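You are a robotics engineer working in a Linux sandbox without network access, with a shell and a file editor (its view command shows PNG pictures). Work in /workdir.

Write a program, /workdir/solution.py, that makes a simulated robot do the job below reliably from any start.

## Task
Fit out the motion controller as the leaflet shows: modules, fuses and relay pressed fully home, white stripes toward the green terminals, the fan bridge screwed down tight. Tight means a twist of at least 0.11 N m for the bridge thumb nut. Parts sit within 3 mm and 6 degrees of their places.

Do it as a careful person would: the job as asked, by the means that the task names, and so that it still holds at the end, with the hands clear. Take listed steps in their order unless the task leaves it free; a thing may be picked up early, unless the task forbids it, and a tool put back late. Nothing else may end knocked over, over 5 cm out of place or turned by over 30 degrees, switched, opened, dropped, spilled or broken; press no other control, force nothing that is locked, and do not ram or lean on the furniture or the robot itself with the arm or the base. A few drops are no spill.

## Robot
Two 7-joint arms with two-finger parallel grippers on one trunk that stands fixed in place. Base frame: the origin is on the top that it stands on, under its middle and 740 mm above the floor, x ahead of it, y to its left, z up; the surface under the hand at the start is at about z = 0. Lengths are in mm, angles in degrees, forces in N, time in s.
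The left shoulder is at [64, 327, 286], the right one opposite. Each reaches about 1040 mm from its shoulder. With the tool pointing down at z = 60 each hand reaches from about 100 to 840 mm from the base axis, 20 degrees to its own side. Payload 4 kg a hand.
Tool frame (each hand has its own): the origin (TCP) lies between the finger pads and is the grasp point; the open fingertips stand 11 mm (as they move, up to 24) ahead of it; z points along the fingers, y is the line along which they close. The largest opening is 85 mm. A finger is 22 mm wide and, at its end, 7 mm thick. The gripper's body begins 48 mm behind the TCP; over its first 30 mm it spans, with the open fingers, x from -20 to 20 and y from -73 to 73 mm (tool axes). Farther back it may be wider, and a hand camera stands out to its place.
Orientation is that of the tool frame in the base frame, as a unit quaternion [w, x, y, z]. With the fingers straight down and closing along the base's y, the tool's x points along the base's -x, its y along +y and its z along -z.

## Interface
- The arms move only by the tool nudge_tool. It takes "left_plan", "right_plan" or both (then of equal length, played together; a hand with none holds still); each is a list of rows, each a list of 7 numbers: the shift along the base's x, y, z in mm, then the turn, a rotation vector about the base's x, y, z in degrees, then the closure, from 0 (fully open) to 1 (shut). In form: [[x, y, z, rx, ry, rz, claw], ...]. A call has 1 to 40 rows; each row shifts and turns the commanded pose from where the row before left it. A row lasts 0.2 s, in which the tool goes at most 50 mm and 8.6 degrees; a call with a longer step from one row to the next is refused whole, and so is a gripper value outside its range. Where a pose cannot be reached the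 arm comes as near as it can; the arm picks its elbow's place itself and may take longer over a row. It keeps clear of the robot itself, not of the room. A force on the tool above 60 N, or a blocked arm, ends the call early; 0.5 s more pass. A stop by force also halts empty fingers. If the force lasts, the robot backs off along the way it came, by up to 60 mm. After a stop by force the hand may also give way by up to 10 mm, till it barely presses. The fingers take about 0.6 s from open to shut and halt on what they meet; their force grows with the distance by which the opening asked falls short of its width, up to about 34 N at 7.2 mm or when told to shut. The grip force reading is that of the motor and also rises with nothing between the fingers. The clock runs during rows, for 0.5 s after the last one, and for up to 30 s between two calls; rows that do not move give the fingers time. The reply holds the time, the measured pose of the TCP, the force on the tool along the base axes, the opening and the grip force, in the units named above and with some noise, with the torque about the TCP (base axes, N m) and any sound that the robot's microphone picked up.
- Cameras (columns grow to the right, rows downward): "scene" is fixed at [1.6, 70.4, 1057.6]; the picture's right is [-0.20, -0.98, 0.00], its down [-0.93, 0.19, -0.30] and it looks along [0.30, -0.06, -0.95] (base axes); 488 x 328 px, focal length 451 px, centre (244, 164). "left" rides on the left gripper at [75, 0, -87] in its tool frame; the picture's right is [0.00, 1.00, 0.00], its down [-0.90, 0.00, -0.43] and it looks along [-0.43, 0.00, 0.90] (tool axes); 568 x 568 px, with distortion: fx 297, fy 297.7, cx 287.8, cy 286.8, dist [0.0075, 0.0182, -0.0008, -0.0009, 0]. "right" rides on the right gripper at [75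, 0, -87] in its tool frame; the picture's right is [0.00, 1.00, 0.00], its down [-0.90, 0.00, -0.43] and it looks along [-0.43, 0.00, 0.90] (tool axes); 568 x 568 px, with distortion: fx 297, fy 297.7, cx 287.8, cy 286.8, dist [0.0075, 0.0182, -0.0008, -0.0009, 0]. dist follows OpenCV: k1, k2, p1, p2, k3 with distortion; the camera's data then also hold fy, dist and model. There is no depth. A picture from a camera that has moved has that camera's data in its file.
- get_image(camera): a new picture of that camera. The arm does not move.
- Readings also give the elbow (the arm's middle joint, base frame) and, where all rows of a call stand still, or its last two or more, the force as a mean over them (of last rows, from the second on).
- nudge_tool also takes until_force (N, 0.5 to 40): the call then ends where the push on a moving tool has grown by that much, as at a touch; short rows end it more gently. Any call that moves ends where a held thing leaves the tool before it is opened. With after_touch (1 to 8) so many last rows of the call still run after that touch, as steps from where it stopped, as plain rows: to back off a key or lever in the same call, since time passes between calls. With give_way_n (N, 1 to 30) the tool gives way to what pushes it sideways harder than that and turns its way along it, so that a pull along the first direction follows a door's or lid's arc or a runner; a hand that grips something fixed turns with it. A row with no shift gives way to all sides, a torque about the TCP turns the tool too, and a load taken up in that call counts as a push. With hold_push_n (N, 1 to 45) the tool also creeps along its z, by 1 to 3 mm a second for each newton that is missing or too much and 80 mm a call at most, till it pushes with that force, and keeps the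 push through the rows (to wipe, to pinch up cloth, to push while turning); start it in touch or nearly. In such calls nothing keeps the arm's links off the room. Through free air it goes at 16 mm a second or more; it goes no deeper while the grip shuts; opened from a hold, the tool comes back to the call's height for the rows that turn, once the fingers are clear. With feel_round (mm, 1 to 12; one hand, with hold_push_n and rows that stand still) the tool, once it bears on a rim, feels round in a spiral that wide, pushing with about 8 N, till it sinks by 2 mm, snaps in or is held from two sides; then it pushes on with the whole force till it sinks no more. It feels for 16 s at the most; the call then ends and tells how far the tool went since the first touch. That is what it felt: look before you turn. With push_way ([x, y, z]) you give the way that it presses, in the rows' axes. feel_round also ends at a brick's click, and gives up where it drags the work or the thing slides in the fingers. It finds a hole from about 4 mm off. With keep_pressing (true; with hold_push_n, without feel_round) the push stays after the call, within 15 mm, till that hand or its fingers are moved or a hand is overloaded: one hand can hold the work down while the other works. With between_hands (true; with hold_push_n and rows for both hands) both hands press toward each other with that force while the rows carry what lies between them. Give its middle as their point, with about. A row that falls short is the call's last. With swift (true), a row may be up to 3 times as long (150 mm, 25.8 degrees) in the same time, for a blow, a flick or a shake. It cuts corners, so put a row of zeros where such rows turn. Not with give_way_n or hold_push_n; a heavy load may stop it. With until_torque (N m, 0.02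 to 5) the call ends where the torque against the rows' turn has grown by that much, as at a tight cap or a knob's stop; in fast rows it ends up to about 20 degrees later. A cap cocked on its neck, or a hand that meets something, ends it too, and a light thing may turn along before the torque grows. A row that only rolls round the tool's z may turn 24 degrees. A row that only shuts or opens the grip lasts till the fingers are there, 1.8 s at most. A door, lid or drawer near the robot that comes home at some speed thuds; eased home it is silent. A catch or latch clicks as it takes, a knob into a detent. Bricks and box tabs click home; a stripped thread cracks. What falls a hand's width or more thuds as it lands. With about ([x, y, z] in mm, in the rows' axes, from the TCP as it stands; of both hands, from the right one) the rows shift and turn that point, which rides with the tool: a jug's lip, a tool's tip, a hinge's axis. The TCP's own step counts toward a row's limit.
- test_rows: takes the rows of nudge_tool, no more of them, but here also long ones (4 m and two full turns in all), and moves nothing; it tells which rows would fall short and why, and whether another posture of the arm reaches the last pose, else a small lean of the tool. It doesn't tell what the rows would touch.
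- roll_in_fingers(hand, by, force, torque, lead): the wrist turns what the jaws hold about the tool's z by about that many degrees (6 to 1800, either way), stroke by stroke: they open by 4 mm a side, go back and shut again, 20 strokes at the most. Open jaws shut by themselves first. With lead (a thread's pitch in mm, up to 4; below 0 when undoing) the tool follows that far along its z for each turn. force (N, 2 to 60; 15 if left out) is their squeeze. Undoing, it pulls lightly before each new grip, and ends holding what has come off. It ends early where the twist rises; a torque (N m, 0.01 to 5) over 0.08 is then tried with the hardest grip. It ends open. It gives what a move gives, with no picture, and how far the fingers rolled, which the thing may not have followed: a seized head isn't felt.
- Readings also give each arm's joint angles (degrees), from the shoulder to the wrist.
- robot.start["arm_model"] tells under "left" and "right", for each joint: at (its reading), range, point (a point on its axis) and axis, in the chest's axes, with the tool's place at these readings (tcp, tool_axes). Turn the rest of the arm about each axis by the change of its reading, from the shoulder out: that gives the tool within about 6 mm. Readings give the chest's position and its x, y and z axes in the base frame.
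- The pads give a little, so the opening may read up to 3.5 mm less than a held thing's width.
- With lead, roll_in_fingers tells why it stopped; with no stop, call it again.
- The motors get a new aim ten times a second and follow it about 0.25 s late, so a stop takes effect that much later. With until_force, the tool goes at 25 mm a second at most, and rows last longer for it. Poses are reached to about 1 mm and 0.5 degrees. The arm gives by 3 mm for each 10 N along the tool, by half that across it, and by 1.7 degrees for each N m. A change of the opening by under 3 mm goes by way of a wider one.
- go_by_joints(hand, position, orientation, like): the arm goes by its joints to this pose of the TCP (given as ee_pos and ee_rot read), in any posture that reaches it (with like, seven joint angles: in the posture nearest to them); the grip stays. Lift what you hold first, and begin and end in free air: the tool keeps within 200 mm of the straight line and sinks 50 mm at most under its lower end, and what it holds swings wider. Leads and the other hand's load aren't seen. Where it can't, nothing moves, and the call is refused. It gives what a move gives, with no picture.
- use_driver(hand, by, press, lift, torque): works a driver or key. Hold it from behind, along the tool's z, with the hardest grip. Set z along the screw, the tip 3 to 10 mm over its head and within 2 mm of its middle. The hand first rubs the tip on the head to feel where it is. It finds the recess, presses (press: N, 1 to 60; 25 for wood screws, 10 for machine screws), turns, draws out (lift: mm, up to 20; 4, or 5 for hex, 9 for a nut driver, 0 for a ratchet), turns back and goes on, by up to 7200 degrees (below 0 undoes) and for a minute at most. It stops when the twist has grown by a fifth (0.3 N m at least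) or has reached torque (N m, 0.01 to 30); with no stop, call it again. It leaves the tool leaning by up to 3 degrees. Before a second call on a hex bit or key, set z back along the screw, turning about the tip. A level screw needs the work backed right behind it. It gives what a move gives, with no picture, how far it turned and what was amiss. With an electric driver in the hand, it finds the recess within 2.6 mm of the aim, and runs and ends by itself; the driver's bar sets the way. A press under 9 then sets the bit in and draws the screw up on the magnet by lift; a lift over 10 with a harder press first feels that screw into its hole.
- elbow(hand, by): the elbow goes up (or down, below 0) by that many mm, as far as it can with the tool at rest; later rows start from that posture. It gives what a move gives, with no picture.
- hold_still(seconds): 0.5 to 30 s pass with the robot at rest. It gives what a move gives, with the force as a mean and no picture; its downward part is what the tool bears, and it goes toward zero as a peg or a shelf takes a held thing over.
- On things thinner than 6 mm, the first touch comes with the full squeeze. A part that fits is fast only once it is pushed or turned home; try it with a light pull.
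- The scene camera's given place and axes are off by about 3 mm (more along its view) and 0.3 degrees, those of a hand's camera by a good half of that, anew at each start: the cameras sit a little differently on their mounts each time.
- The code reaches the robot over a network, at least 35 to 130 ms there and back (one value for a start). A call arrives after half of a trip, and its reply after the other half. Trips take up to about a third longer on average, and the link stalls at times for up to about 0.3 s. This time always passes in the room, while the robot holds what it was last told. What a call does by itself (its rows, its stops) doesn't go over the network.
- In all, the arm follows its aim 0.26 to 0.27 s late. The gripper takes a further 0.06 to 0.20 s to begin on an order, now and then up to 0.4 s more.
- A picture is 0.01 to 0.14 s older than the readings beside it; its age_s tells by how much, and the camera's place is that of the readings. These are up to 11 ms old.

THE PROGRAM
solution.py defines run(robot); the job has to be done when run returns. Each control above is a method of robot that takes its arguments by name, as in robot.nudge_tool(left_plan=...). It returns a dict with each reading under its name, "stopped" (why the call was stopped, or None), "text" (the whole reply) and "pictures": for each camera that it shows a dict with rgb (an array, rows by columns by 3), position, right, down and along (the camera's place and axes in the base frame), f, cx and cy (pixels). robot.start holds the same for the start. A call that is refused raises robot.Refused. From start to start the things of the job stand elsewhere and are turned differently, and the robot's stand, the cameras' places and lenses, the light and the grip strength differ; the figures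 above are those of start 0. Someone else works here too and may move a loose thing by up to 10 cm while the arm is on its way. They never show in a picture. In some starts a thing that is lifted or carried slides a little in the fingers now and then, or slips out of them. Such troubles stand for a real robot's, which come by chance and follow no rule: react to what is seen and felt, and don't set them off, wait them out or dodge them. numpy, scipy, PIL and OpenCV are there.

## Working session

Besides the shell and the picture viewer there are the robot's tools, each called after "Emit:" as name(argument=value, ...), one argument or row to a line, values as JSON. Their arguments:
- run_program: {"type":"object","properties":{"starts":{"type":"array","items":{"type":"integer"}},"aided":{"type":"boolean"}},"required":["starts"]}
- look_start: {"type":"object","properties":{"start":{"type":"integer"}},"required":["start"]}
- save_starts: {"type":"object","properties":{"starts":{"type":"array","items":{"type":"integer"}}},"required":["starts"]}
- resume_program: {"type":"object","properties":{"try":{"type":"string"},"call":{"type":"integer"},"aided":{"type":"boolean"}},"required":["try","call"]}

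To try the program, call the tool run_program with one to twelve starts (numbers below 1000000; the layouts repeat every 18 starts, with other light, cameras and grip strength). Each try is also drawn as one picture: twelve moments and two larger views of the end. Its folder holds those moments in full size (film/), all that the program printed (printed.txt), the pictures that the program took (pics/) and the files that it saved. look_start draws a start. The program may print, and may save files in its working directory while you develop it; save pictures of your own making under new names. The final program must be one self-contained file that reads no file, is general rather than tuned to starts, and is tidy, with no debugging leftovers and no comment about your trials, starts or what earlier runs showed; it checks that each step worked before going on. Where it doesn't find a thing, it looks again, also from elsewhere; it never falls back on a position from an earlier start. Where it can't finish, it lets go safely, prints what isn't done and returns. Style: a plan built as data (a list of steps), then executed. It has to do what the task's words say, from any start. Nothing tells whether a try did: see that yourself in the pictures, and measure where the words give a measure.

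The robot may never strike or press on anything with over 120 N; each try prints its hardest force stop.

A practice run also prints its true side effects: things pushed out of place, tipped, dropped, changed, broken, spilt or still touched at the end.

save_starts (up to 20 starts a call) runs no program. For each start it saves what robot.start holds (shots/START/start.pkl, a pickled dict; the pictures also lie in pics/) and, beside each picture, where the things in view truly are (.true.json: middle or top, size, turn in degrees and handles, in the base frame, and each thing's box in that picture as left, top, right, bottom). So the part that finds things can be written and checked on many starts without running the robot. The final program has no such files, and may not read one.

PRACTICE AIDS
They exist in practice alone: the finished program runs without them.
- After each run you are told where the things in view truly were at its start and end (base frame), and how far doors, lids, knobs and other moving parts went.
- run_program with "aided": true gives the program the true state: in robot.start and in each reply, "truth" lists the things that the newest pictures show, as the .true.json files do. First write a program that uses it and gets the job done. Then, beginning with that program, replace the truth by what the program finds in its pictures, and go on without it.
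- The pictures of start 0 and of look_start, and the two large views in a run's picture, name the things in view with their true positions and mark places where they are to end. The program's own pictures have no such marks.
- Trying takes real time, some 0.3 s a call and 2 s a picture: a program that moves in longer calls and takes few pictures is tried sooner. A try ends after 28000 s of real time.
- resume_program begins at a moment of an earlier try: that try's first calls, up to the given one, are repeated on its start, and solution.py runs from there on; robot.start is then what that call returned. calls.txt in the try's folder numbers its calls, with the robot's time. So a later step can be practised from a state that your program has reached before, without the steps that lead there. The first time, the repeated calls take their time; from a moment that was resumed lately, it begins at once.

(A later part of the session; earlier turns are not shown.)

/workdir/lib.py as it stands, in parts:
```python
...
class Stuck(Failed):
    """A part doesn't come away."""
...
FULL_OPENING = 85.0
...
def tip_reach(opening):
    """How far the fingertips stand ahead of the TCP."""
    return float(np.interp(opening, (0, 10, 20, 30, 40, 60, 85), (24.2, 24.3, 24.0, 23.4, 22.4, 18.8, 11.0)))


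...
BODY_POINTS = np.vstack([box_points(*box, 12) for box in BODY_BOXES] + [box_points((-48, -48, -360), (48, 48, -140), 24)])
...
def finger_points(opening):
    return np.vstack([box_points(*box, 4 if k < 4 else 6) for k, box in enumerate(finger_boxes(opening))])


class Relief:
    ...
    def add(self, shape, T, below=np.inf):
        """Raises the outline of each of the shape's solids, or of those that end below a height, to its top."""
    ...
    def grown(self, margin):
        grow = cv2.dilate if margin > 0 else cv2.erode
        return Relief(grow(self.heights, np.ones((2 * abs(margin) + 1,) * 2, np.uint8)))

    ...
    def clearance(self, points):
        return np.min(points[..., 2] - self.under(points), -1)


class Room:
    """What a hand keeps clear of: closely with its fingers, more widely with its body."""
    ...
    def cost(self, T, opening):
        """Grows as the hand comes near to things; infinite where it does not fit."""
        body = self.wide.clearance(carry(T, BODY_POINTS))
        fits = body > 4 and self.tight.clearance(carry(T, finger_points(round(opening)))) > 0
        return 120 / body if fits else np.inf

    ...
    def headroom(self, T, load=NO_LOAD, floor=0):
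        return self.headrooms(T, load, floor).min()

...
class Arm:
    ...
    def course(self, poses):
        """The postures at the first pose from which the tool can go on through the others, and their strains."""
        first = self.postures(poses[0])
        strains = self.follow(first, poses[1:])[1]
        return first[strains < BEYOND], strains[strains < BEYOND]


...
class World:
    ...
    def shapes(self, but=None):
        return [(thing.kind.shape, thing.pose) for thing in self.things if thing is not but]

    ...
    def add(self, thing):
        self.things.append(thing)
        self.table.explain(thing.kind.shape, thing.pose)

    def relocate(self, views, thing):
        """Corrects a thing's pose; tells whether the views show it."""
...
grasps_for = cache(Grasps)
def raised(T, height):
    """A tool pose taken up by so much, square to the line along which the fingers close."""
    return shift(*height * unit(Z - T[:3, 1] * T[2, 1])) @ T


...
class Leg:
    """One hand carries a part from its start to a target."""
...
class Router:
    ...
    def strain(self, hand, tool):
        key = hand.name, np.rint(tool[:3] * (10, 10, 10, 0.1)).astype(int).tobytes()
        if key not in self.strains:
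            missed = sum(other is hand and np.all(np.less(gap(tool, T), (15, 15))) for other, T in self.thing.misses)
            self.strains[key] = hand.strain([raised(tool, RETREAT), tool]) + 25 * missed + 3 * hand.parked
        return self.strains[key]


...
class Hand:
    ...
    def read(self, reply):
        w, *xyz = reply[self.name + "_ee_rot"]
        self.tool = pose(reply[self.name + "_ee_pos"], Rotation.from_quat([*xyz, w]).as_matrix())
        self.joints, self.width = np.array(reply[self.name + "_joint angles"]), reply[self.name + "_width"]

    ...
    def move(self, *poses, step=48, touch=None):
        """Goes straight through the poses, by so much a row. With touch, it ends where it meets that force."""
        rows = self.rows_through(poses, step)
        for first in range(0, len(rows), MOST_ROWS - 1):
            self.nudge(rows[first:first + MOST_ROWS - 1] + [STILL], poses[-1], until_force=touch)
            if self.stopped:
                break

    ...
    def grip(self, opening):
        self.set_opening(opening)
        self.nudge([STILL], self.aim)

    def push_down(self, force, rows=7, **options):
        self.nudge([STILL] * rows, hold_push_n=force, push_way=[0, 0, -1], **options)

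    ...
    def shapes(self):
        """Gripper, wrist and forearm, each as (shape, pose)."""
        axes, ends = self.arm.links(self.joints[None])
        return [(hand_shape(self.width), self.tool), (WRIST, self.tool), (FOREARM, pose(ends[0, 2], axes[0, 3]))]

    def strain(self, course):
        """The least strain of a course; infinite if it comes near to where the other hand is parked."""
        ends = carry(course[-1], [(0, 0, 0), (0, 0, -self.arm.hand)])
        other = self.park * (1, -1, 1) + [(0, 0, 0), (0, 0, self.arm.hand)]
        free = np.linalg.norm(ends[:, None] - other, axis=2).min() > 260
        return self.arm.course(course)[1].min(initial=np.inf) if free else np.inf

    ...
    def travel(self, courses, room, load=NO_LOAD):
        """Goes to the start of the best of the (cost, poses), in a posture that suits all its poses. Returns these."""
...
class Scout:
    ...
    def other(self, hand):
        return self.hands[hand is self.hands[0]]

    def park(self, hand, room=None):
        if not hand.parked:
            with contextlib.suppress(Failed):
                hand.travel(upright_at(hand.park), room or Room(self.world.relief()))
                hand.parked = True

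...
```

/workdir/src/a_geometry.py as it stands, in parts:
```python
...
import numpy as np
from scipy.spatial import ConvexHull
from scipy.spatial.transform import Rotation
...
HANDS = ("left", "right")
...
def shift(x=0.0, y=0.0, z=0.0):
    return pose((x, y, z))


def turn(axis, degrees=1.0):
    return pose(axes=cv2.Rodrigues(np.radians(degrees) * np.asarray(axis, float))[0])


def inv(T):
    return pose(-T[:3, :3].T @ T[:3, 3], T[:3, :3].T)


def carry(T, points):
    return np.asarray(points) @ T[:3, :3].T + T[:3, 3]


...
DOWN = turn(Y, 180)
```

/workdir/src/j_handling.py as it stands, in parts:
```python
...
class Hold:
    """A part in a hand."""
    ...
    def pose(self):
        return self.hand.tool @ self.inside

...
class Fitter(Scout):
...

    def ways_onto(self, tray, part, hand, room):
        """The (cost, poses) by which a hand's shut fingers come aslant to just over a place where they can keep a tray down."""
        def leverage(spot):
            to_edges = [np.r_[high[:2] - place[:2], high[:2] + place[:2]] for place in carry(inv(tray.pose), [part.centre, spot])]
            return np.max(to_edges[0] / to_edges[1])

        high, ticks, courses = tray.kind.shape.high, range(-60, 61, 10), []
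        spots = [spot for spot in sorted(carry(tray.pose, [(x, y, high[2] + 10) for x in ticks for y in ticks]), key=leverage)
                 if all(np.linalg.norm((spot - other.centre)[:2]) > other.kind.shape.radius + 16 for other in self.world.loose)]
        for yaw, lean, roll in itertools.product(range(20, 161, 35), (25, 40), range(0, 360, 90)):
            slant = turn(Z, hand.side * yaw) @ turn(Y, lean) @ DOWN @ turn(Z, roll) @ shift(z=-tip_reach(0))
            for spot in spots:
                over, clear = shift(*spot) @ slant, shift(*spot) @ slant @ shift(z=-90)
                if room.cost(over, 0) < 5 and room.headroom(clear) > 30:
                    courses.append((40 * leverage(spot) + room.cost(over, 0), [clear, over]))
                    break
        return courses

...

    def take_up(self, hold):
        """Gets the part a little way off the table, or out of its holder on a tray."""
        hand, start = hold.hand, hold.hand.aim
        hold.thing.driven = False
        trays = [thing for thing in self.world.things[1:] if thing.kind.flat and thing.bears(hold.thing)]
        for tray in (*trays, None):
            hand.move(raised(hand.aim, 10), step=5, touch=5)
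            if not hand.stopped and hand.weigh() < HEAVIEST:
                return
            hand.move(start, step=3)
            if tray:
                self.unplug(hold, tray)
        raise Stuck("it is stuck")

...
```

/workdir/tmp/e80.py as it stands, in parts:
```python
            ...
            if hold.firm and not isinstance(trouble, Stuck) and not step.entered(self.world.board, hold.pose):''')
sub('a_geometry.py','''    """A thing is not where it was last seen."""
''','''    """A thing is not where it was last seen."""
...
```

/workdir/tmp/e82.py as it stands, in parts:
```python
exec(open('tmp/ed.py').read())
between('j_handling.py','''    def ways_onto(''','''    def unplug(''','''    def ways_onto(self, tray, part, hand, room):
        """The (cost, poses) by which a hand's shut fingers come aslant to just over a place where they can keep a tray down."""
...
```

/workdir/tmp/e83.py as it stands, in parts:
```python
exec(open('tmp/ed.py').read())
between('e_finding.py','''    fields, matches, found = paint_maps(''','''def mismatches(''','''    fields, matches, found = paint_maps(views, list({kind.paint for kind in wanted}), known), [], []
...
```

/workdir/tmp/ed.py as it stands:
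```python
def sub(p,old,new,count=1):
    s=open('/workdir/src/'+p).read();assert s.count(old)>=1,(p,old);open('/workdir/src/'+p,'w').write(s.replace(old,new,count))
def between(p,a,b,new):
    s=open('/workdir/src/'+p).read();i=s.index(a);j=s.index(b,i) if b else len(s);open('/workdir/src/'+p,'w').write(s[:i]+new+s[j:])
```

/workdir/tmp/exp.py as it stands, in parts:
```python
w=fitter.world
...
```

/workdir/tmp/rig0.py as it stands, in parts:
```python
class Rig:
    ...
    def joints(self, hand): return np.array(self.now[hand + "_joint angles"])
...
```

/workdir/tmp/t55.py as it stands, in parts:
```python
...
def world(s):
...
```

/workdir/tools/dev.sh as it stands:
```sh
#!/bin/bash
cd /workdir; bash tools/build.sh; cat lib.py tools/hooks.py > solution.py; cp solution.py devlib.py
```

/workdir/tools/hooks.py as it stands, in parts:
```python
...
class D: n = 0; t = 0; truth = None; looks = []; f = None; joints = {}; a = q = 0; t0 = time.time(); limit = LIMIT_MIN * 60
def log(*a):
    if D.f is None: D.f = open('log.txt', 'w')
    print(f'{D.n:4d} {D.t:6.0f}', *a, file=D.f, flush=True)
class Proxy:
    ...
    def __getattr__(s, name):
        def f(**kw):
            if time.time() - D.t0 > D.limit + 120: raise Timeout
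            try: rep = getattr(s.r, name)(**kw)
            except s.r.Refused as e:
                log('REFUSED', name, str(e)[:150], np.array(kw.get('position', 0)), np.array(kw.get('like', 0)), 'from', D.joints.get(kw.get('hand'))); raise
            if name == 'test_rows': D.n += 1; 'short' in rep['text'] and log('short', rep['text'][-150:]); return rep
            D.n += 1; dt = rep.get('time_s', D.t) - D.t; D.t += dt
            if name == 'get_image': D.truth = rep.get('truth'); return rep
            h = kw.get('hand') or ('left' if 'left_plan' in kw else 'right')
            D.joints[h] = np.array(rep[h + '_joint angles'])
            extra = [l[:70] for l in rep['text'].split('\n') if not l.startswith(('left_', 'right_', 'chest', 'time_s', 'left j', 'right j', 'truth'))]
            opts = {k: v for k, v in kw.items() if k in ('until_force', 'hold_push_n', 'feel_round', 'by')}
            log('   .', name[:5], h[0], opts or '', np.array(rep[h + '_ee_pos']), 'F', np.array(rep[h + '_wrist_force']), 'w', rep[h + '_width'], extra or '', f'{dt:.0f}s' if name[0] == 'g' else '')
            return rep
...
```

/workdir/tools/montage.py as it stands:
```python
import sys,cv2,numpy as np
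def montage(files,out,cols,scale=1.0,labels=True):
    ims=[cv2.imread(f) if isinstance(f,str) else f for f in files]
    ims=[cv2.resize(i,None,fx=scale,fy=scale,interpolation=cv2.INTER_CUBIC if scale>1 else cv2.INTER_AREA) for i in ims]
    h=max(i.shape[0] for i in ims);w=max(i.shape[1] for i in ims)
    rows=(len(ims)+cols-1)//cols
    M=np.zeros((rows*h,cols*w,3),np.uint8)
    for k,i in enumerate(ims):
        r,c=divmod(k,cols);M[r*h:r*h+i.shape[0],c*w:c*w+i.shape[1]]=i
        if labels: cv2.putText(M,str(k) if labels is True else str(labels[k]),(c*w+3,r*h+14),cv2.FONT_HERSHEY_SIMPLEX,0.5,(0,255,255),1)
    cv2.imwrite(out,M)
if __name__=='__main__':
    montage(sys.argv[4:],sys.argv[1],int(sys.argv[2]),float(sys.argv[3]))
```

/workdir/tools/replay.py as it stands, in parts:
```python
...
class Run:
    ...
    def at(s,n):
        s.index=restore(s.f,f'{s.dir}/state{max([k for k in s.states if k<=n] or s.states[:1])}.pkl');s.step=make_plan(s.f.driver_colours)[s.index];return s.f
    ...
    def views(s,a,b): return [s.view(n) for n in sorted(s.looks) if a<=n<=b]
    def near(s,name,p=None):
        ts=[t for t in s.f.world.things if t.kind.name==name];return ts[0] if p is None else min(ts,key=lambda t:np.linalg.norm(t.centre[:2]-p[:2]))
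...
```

```bash
cd /workdir && cat runs/$(ls runs | tail -1)/log.txt | cut -c1-200; awk '$1>=107 && $1<=122' runs/024_start26/log.txt | cut -c1-150 | uniq | head -40
```

```text
press l [384.4, 103.8, 45.0] F[-0.5, 0.6, -1.7] r [311.3, 33.9, 31.6] F[1.0, 1.3, 4.9] [-0.06, 0.0, -0.01] 19.2 []
press l [384.5, 103.8, 44.9] F[0.2, -0.1, -1.9] r [311.3, 34.1, 31.3] F[-1.3, 0.2, 10.7] [0.0, 0.0, -0.03] 19.2 []
press l [384.5, 103.8, 45.0] F[-0.7, 0.7, -2.3] r [311.6, 34.3, 30.9] F[-2.3, -2.3, 16.0] [-0.02, -0.01, -0.04] 19.2 []
press l [384.5, 103.8, 45.0] F[0.3, -0.3, -2.6] r [311.7, 34.4, 30.8] F[-1.3, -0.6, 20.5] [0.01, 0.0, 0.01] 19.2 []
    [('yellow fuse', [383.0, 103.0, 22.0], 0)]
0 l [384.7, 103.7, 46.0] F[0.2, -1.0, -3.5] r [311.7, 34.3, 30.8] F[-0.6, -1.2, 19.3] [0.01, 0.02, 0.01] 19.2 []
1 l [384.6, 103.5, 48.4] F[0.8, -1.1, -3.6] r [311.8, 33.9, 31.0] F[-1.5, -1.9, 20.5] [-0.04, -0.05, -0.03] 19.2 []
2 l [384.5, 103.4, 49.3] F[-0.4, -0.8, -5.2] r [311.9, 33.3, 31.3] F[-0.7, -2.6, 19.9] [-0.02, 0.0, -0.02] 19.2 []
    [('yellow fuse', [383.0, 103.0, 26.0], 0)]
3 l [384.2, 103.5, 50.6] F[0.6, -0.4, -8.8] r [311.8, 33.2, 31.7] F[-2.0, -3.5, 20.9] [0.02, -0.01, 0.0] 19.2 []
4 l [384.0, 103.9, 51.7] F[-0.4, -0.2, -8.4] r [311.8, 33.4, 31.7] F[-0.9, -3.6, 22.4] [0.03, -0.01, -0.01] 19.2 []
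5 l [383.9, 104.2, 52.9] F[-1.6, -1.1, -11.7] r [311.9, 33.6, 32.1] F[-1.4, -4.0, 22.9] [-0.01, 0.08, 0.01] 19.2 []
    [('yellow fuse', [383.0, 104.0, 30.0], 0)]
6 l [384.1, 104.0, 55.3] F[-2.5, 0.8, -13.6] r [311.8, 33.3, 32.9] F[-1.4, -5.2, 23.6] [0.09, -0.01, -0.01] 19.2 []
7 l [384.0, 104.0, 56.6] F[-0.4, 1.4, -14.4] r [311.6, 33.4, 33.4] F[-2.0, -4.5, 24.0] [0.1, 0.04, 0.02] 19.2 []
8 l [383.6, 104.4, 58.1] F[-0.2, -0.6, -15.1] r [311.7, 33.7, 33.8] F[-2.6, -6.6, 25.3] [0.07, 0.0, 0.04] 19.2 []
    [('yellow fuse', [382.0, 104.0, 35.0], 0)]
9 l [384.4, 104.6, 60.5] F[-1.0, 0.5, -15.3] r [312.2, 34.0, 34.8] F[-2.1, -5.5, 26.3] [0.08, -0.01, 0.0] 19.2 []
10 l [386.8, 102.0, 69.2] F[0.0, -0.3, 2.8] r [311.9, 34.2, 31.6] F[0.1, -1.7, 19.6] [0.02, 0.0, 0.02] 19.2 []
11 l [385.0, 103.9, 69.4] F[0.4, -0.1, 0.1] r [312.1, 34.1, 30.7] F[-0.4, -0.5, 19.8] [-0.04, -0.01, 0.01] 19.2 []
    [('yellow fuse', [384.0, 103.0, 46.0], 0)]
12 l [384.4, 104.4, 71.5] F[0.9, -0.7, 1.3] r [312.2, 34.2, 30.7] F[0.7, -0.1, 18.9] [0.04, 0.02, -0.01] 19.2 []
13 l [384.5, 104.4, 72.6] F[-0.4, 0.7, -1.1] r [312.2, 34.2, 30.7] F[-0.2, -0.1, 19.8] [0.01, 0.01, -0.02] 19.2 []
 107    188    . nudge l {'until_force': 4} [352.4  50.9  46.7] F [0.1 0.2 0.5] w 24.4  
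 108    190    . nudge l  [352.3  50.9  46.7] F [0.5 0.1 1. ] w 17.1  
 109    191    . nudge l {'until_force': 5} [352.7  50.5  56.4] F [ 0.  -0.5 -2.2] w 17.1  
 110    194    . hold_ r  [ 199.8 -599.7  389.5] F [-1.2  0.4  0.3] w 85.3  
 111    196    . nudge l  [352.2  50.5  46.9] F [-0.1  0.7 -0.5] w 17.1  
 111    196 detour [-36.6  -2.4  25.1  93.5   1.   88.6 121.8] 0s
 113    200    . nudge r  [ 395.6 -164.5  192.6] F [-0.9  0.4  0.5] w 85.3  
 114    201    . go_by r  [ 395.5 -163.9  193.5] F [ 0.  -0.5 -0.1] w 85.3  1s
 114    201 glide True False [0.6 0.2] [ 10.7  18.1 -19.9 109.1   7.7  54.1 145.8]
 114    201 detour [ 10.7  18.1 -19.9 109.1   7.7  54.1 145.8] 0s
 116    202    . nudge r  [ 394.8 -160.9  207.5] F [0.4 0.1 0.4] w 85.3  
 117    203    . go_by r  [ 393.7 -161.4  206.3] F [ 0.3  0.1 -0.3] w 85.3  1s
 117    203 glide True False [0.5 0.2] [ 10.7  17.  -20.4 107.8   7.2  56.4 145.8]
 119    208    . nudge r  [ 199.5 -600.2  389.9] F [ 0.  -0.2  0.4] w 85.3  
 120    208    . go_by r  [ 199.5 -600.1  389.9] F [ 0.2 -0.7 -1.1] w 85.3  1s
 120    208 glide True False [0.5 0.3] [-34.4  -2.5  27.4  93.5   1.   88.6 121.8]
 121    210    . nudge l {'until_force': 5} [351.8  51.1  56.8] F [-0.7  0.6 -2. ] w 17.1  
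 122    213    . hold_ r  [ 199.6 -600.   389.8] F [ 0.1 -0.2 -0.1] w 85.3  
```

```bash
cd /workdir && cat > tmp/e84.py <<'E'
exec(open('tmp/ed.py').read())
between('j_handling.py','''    def ways_onto(''','''    def take_up(''','''    def ways_onto(self, tray, hold, room):
        """The (cost, poses) by which the free hand's shut fingers come down aslant where they can best keep a tray from lifting."""
        def leverage(spot):
            to_edges = [np.r_[high[:2] - place[:2], high[:2] + place[:2]] for place in carry(inv(tray.pose), [hold.pose[:3, 3], spot])]
            return np.max(to_edges[0] / to_edges[1])

        high, ticks, courses = tray.kind.shape.high, range(-60, 61, 10), []
        spots = sorted(carry(tray.pose, [(x, y, 0) for x in ticks for y in ticks]), key=leverage)[:100]
        ground, things, points = self.world.ground().grown(2), Room(self.world.relief()), np.vstack([BODY_POINTS, finger_points(0)])
        holder = KDTree(carry(hold.hand.tool, np.vstack([BODY_POINTS, finger_points(round(hold.hand.width))])))
        for yaw, lean, roll in itertools.product(range(0, 181, 30), (27, 42), range(0, 360, 90)):
            slant = turn(Z, -hold.hand.side * yaw) @ turn(Y, lean) @ DOWN @ turn(Z, roll) @ shift(z=-tip_reach(0))
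            for spot in spots:
                over = shift(*spot + (2 - ground.clearance(spot + carry(slant, finger_points(0)))) * Z) @ slant
                clear = over @ shift(z=-130)
                if things.cost(over, 0) < 8 and room.headroom(clear) > 30 and holder.query(carry(over, points))[0].min() > 20:
                    courses.append((60 * leverage(spot), [clear, over]))
                    break
        return courses

    def unplug(self, hold, tray):
        """Pulls a part out of its holder while the other hand keeps the tray down."""
        hand, helper, relief = hold.hand, self.other(hold.hand), self.world.relief()
        for shape, T in hand.shapes():
            relief.add(shape, T)
        room = Room(relief)
        try:
            clear, over = helper.travel(self.ways_onto(tray, hold, room), room)
            try:
                helper.grip(0)
                helper.move(over, shift(z=-12) @ over, step=5, touch=4)
                helper.push_down(40, rows=10, keep_pressing=True)
                hand.move(raised(hand.aim, 26), step=2, touch=24)
                hand.sounds.discard("pop")
            finally:
                helper.move(over, clear, step=15)
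                helper.grip(FULL_OPENING)
        finally:
            self.park(helper, room)

''')
sub('a_geometry.py','import ConvexHull','import ConvexHull, KDTree')
E
python3 tmp/e84.py; python3 - <<'E'
s=open('/workdir/tools/hooks.py').read()
s=s.replace("""            D.joints[h] =""","""            if name == 'hold_still': log('   . weigh', rep['left_mean force'][2], rep['right_mean force'][2]); return rep
            if kw.get('until_force') == 24: log('   . both', [(rep[k + '_ee_pos'], rep[k + '_wrist_force']) for k in HANDS])
            D.joints[h] =""",1)
open('/workdir/tools/hooks.py','w').write(s)
E
tools/dev.sh; cat > tmp/t81.py <<'E'
import sys;sys.path.insert(0,'tools')
from replay import *
for name,part in(('024_start26','processor'),('024_start24','yellow fuse')):
    r=Run(name);f=r.at(0);w=f.world;t=r.near(part);w.relocate(r.views(r.states[0]+1,r.states[0]+13)[:3],t);g=grasps_for(t.kind,t.kind.tips is not None)
    for h in f.hands:
        for yaw in (0,180):
            T=t.pose@shift(z=35)@turn(Z,90+yaw)@DOWN;J,s=h.arm.course([T]);h.joints=J[s.argmin()];h.tool=T;h.width=18
            rel=w.relief()
            for sh,P in h.shapes(): rel.add(sh,P)
            t0=time.time();c=f.ways_onto(r.near('module tray'),Hold(t,Leg(0,h,T,T,T,0,0),inv(T)@t.pose),Room(rel))
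            print(name,h.name,yaw,len(c),round(time.time()-t0),sorted((round(float(k/60),1),round(float(f.other(h).arm.course(p)[1].min(initial=999)))) for k,p in c)[:8])
E
OMP_NUM_THREADS=1 python3 tmp/t81.py
```

```text
024_start26 left 0 0 1 []
024_start26 left 180 0 1 []
024_start26 right 0 2 2 [(1.8, 1), (2.0, 999)]
024_start26 right 180 2 2 [(1.8, 1), (2.0, 999)]
024_start24 left 0 2 2 [(1.6, 999), (2.1, 9)]
024_start24 left 180 2 2 [(1.6, 999), (2.1, 9)]
024_start24 right 0 2 1 [(1.6, 999), (1.8, 999)]
024_start24 right 180 1 1 [(1.8, 999)]
```

```bash
cd /workdir && cat > tmp/t82.py <<'E'
import sys;sys.path.insert(0,'tools')
from replay import *
for name,part in(('024_start26','processor'),('024_start24','yellow fuse')):
    r=Run(name);f=r.at(0);w=f.world;t=r.near(part);w.relocate(r.views(r.states[0]+1,r.states[0]+13)[:3],t);tray=r.near('module tray')
    for h in f.hands:
        T=t.pose@shift(z=35)@turn(Z,90)@DOWN;J,s=h.arm.course([T]);h.joints=J[s.argmin()];h.tool=T;h.width=18
        rel=w.relief()
        for sh,P in h.shapes(): rel.add(sh,P)
        room=Room(rel);high=tray.kind.shape.high;ticks=range(-60,61,20)
        spots=carry(tray.pose, [(x, y, 0) for x in ticks for y in ticks])
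        ground, things, points = w.ground().grown(2), Room(w.relief()), np.vstack([BODY_POINTS, finger_points(0)])
        holder = KDTree(carry(T, np.vstack([BODY_POINTS, finger_points(18)])));print(name,h.name)
        for lean,roll in itertools.product((27,42,55),(0,90,180)):
            C=[]
            for yaw in range(0,181,30):
                slant = turn(Z, -h.side * yaw) @ turn(Y, lean) @ DOWN @ turn(Z, roll) @ shift(z=-tip_reach(0))
                for spot in spots:
                    over = shift(*spot + (2 - ground.clearance(spot + carry(slant, finger_points(0)))) * Z) @ slant
                    C.append((things.cost(over, 0) < 8, room.headroom(over@shift(z=-130)) > 30, holder.query(carry(over, points),distance_upper_bound=21)[0].min() > 20))
            C=np.array(C);print('  ',lean,roll,C.sum(0),(C[:,0]&C[:,2]).sum(),C.all(1).sum())
E
OMP_NUM_THREADS=1 python3 tmp/t82.py
```

```text
024_start26 left
   27 0 [261   3   0] 0 0
   27 90 [230   4   0] 0 0
   27 180 [250  26   0] 0 0
   42 0 [201  27   0] 0 0
   42 90 [ 7 15  1] 0 0
   42 180 [107  28  10] 0 0
   55 0 [79 30  9] 0 0
   55 90 [ 0 29  4] 0 0
   55 180 [ 0 28 28] 0 0
024_start26 right
   27 0 [259  74   0] 0 0
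   27 90 [249  88   0] 0 0
   27 180 [259 116  24] 22 16
   42 0 [207  98  22] 16 16
   42 90 [37 89 11] 4 4
   42 180 [164  99  66] 33 29
   55 0 [141  98  78] 43 30
   55 90 [ 0 87 43] 0 0
   55 180 [  0  98 107] 0 0
024_start24 left
   27 0 [276  57  13] 9 3
   27 90 [238  58  18] 12 3
   27 180 [276  78  45] 40 9
   42 0 [208  98  45] 20 8
   42 90 [ 6 93 47] 0 0
   42 180 [112  99  79] 14 5
   55 0 [87 83 93] 27 14
   55 90 [ 0 70 66] 0 0
   55 180 [  0  75 107] 0 0
024_start24 right
   27 0 [261  17  14] 7 3
   27 90 [192  24  22] 15 5
   27 180 [261  50  40] 33 15
   42 0 [156  49  40] 13 0
   42 90 [21 40 51] 5 2
   42 180 [109  49  61] 18 1
   55 0 [29 53 69] 6 3
   55 90 [ 0 48 64] 0 0
   55 180 [ 0 53 76] 0 0
```

```bash
cd /workdir && cat > tmp/e85.py <<'E'
exec(open('tmp/ed.py').read())
sub('j_handling.py','key=leverage)[:100]','key=leverage)[:130]')
sub('j_handling.py','''        for yaw, lean, roll in itertools.product(range(0, 181, 30), (27, 42), range(0, 360, 90)):''','''        for yaw, (lean, roll) in itertools.product(range(-10, 191, 20), ((30, 90), (30, 270), (30, 180), (40, 180), (42, 0), (53, 0))):''')
sub('j_handling.py','''                if things.cost(over, 0) < 8 and room.headroom(clear) > 30 and holder.query(carry(over, points))[0].min() > 20:
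''','''                fits = things.cost(over, 0) < 12 and room.headroom(clear) > 20
                if fits and np.isinf(holder.query(carry(over, points), distance_upper_bound=14)[0]).all():
''')
sub('j_handling.py','over @ shift(z=-130)','over @ shift(z=-160)')
sub('j_handling.py','''        room = Room(relief)
        try:
            clear, over = helper.travel(self.ways_onto(tray, hold, room), room)
''','''        room = Room(relief)
        courses = [(cost, course) for cost, course in self.ways_onto(tray, hold, room) if np.isfinite(helper.strain(course))]
        if not courses:
            raise Stuck("it is stuck in its holder, and the other hand can't get at the tray")
        try:
            clear, over = helper.travel(courses, room)
''')
E
python3 tmp/e85.py; tools/dev.sh;OMP_NUM_THREADS=1 python3 tmp/t81.py
```

```text
024_start26 left 0 0 1 []
024_start26 left 180 0 1 []
024_start26 right 0 15 2 [(1.7, 1), (1.7, 7), (1.7, 23), (1.7, 37), (1.7, 999), (1.7, 999), (1.8, 1), (2.0, 0)]
024_start26 right 180 16 2 [(1.7, 1), (1.7, 7), (1.7, 23), (1.7, 37), (1.7, 999), (1.7, 999), (1.7, 999), (1.8, 1)]
024_start24 left 0 13 2 [(1.6, 16), (1.6, 999), (1.6, 999), (1.6, 999), (1.9, 20), (1.9, 29), (1.9, 50), (2.1, 999)]
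024_start24 left 180 9 2 [(1.6, 999), (1.6, 999), (1.6, 999), (1.8, 20), (1.9, 20), (1.9, 50), (2.3, 1), (2.3, 3)]
024_start24 right 0 8 1 [(1.4, 999), (1.8, 999), (2.1, 999), (2.2, 999), (2.2, 999), (2.2, 999), (2.5, 999), (2.5, 999)]
024_start24 right 180 3 1 [(2.1, 999), (2.2, 999), (2.2, 999)]
```

Emit:
run_program(
  starts=[26,24],
  aided=true,
)

```text
start 26: the program ran to its end; ended at 457 s after 264 calls; force stops 0; side effects: none; picture: runs/026_start26/film.png
truly, at the start (base frame, mm): motion controller middle [378.0, -146.0, 29.0], turned 92.0 degrees; brass spacer middle [329.0, -520.0, 15.0], turned -126.0 degrees; brass spacer middle [469.0, -376.0, 15.0], turned -134.0 degrees; fan bridge middle [189.0, -385.0, 8.0], turned 96.0 degrees; red driver module middle [197.0, -12.0, 11.0], turned 90.0 degrees; purple driver module middle [231.0, 220.0, 11.0], turned 33.0 degrees; red driver module middle [459.0, 109.0, 8.0], turned 53.0 degrees; purple driver module middle [186.0, 50.0, 11.0], turned 79.0 degrees; purple driver module middle [223.0, -142.0, 11.0], turned 82.0 degrees; blue fuse middle [228.0, 28.0, 3.0], turned 98.0 degrees; yellow fuse middle [209.0, -75.0, 3.0], turned -94.0 degrees; relay middle [194.0, 131.0, 15.0], turned 116.0 degrees; processor module middle [352.0, 51.0, 21.0], turned -90.0 degrees; radio module middle [463.0, 80.0, 10.0], turned -117.0 degrees; bridge thumb nut middle [291.0, -437.0, 16.0], turned -112.0 degrees; bridge thumb nut middle [380.0, -437.0, 16.0], turned 145.0 degrees
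truly, at the end (base frame, mm): motion controller middle [378.0, -145.0, 29.0], turned 92.0 degrees; brass spacer middle [329.0, -520.0, 15.0], turned -126.0 degrees; fan bridge middle [189.0, -385.0, 8.0], turned 96.0 degrees; red driver module middle [197.0, -12.0, 11.0], turned 90.0 degrees; purple driver module middle [231.0, 220.0, 11.0], turned 33.0 degrees; purple driver module middle [186.0, 50.0, 11.0], turned 79.0 degrees; purple driver module middle [223.0, -142.0, 11.0], turned 82.0 degrees; blue fuse middle [228.0, 28.0, 3.0], turned 98.0 degrees; yellow fuse middle [209.0, -75.0, 3.0], turned -94.0 degrees; relay middle [194.0, 131.0, 15.0], turned 116.0 degrees; processor module middle [409.0, -129.0, 24.0], turned 93.0 degrees; bridge thumb nut middle [291.0, -437.0, 16.0], turned -112.0 degrees; bridge thumb nut middle [380.0, -437.0, 16.0], turned 145.0 degrees; controller leaflet middle [629.0, -222.0, 133.0], turned -91.0 degrees; module board middle [351.0, 92.0, 8.0], turned -91.0 degrees; fan parts board middle [348.0, -375.0, 10.0], turned -90.0 degrees
processor (processor socket): it is stuck in its holder, and the other hand can't get at the tray
processor (processor socket): it is stuck in its holder, and the other hand can't get at the tray
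processor (processor socket): it is stuck
True ['red driver (axis 1 socket)', 'purple driver (axis 2 socket)', 'red driver (axis 3 socket)', 'purple driver (axis 4 socket)', 'purple driver (axis 5 socket)', 'blue fuse (15 A socket)', 'yellow fuse (20 A socket)', 'relay (relay socket)', 'radio (radio socket)', 'spacer (first stud)', 'spacer (second stud)', 'fan bridge (both studs)', 'thumb nut (first stud)', 'thumb nut (second stud)']

start 24: the program ran to its end; ended at 257 s after 138 calls; force stops 0; side effects: none; picture: runs/026_start24/film.png
truly, at the start (base frame, mm): motion controller middle [255.0, -138.0, 29.0], turned -174.0 degrees; brass spacer middle [421.0, -260.0, 15.0], turned 106.0 degrees; brass spacer middle [470.0, -188.0, 15.0], turned -128.0 degrees; fan bridge middle [348.0, -415.0, 24.0], turned 0.0 degrees; red driver module middle [218.0, 174.0, 11.0], turned 143.0 degrees; purple driver module middle [465.0, -12.0, 10.0], turned 173.0 degrees; red driver module middle [200.0, -277.0, 11.0], turned -93.0 degrees; purple driver module middle [445.0, -42.0, 11.0], turned -51.0 degrees; purple driver module middle [312.0, -6.0, 19.0], turned -5.0 degrees; blue fuse middle [182.0, 105.0, 3.0], turned 46.0 degrees; yellow fuse middle [384.0, 103.0, 21.0], turned 87.0 degrees; relay middle [364.0, 157.0, 23.0], turned -84.0 degrees; processor module middle [208.0, -6.0, 10.0], turned 108.0 degrees; radio module middle [171.0, 59.0, 10.0], turned -30.0 degrees; bridge thumb nut middle [361.0, -539.0, 8.0], turned -80.0 degrees; bridge thumb nut middle [457.0, -279.0, 8.0], turned -94.0 degrees
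truly, at the end (base frame, mm): motion controller middle [255.0, -138.0, 29.0], turned -174.0 degrees; brass spacer middle [421.0, -260.0, 15.0], turned 106.0 degrees; brass spacer middle [470.0, -188.0, 15.0], turned -128.0 degrees; fan bridge middle [348.0, -415.0, 24.0], turned 0.0 degrees; red driver module middle [218.0, 174.0, 11.0], turned 143.0 degrees; purple driver module middle [465.0, -12.0, 10.0], turned 173.0 degrees; red driver module middle [200.0, -277.0, 11.0], turned -93.0 degrees; purple driver module middle [445.0, -42.0, 11.0], turned -51.0 degrees; purple driver module middle [320.0, -43.0, 10.0], turned 17.0 degrees; blue fuse middle [182.0, 105.0, 3.0], turned 46.0 degrees; yellow fuse middle [328.0, -84.0, 24.0], turned 6.0 degrees; relay middle [313.0, 156.0, 20.0], turned -84.0 degrees; processor module middle [208.0, -6.0, 10.0], turned 108.0 degrees; radio module middle [171.0, 59.0, 10.0], turned -30.0 degrees; bridge thumb nut middle [361.0, -539.0, 8.0], turned -80.0 degrees; bridge thumb nut middle [457.0, -279.0, 8.0], turned -94.0 degrees
True ['red driver (axis 1 socket)', 'purple driver (axis 2 socket)', 'red driver (axis 3 socket)', 'purple driver (axis 4 socket)', 'purple driver (axis 5 socket)', 'blue fuse (15 A socket)', 'relay (relay socket)', 'radio (radio socket)', 'processor (processor socket)', 'spacer (first stud)', 'spacer (second stud)', 'fan bridge (both studs)', 'thumb nut (first stud)', 'thumb nut (second stud)']
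```

```bash
cd /workdir && for s in 26 24; do grep -E -B1 -A3 "'hold_push_n': 40" runs/026_start$s/log.txt | cut -c1-175 | sed 's/the force on the tool changed.*mu/TOUCH/'; grep "\. weigh" runs/026_start$s/log.txt; echo ======; done
```

```text
 169    283    . nudge l {'until_force': 4} [375.1 124.5  34.5] F [ 0.  -0.3  0.3] w 0.0 ['stopped in row 35 (left hand): TOUCHc'] 
 170    286    . nudge l {'hold_push_n': 40} [375.2 124.5  33.9] F [-5.2  4.4 41. ] w 0.0  
 171    290    . both [([379.4, 121.8, 33.9], [1.9, -2.0, 40.8]), ([346.3, 47.5, 66.9], [-6.5, -1.7, -17.8])]
 171    290    . nudge r {'until_force': 24} [346.3  47.5  66.9] F [ -6.5  -1.7 -17.8] w 17.0  
 172    293    . nudge l  [411.  220.8 145.4] F [-0.7 -1.2  0.3] w 0.0  
--
 209    362    . nudge l {'until_force': 4} [384.5 104.9  33.3] F [-0.4 -0.8  0.8] w 0.1  
 210    365    . nudge l {'hold_push_n': 40} [384.6 105.1  33. ] F [-3.4  3.6 39.9] w 0.1  
 211    368    . both [([384.6, 105.1, 33.0], [-3.3, 3.4, 40.3]), ([357.7, 47.4, 82.2], [0.0, 1.2, -0.8])]
 211    368    . nudge r {'until_force': 24} [357.7  47.4  82.2] F [ 0.   1.2 -0.8] w 16.9  
 212    372    . nudge l  [419.7 202.7 151.2] F [-0.4  0.8 -0.3] w 0.1  
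 110    191    . weigh -2.05 0.08
 136    225    . weigh -2.2 0.04
 163    266    . weigh -0.21 -2.07
 178    304    . weigh 0.08 -1.54
 203    345    . weigh 0.05 -1.26
 218    383    . weigh 0.08 -0.02
 251    433    . weigh -0.12 -0.06
======
 117    220    . nudge r {'until_force': 4} [320.6  24.6  39.6] F [ 0.  -0.6 -0.9] w 0.0 ['stopped in row 36 (right hand): TOUCH'] 
 118    222    . nudge r {'hold_push_n': 40} [320.6  29.2  32.8] F [-3.9 -0.1 39.6] w 0.0  
 119    226    . both [([381.9, 100.6, 70.3], [-2.1, -4.4, -21.3]), ([320.0, 28.7, 42.6], [-4.7, -2.5, 41.5])]
 119    226    . nudge l {'until_force': 24} [381.9 100.6  70.3] F [ -2.1  -4.4 -21.3] w 19.1  
 120    229    . nudge r  [320.7 -84.1 157.2] F [ 0.8  0.2 -0.8] w 0.0  
 111    202    . weigh -2.16 0.14
 126    241    . weigh -0.05 0.22
======
```

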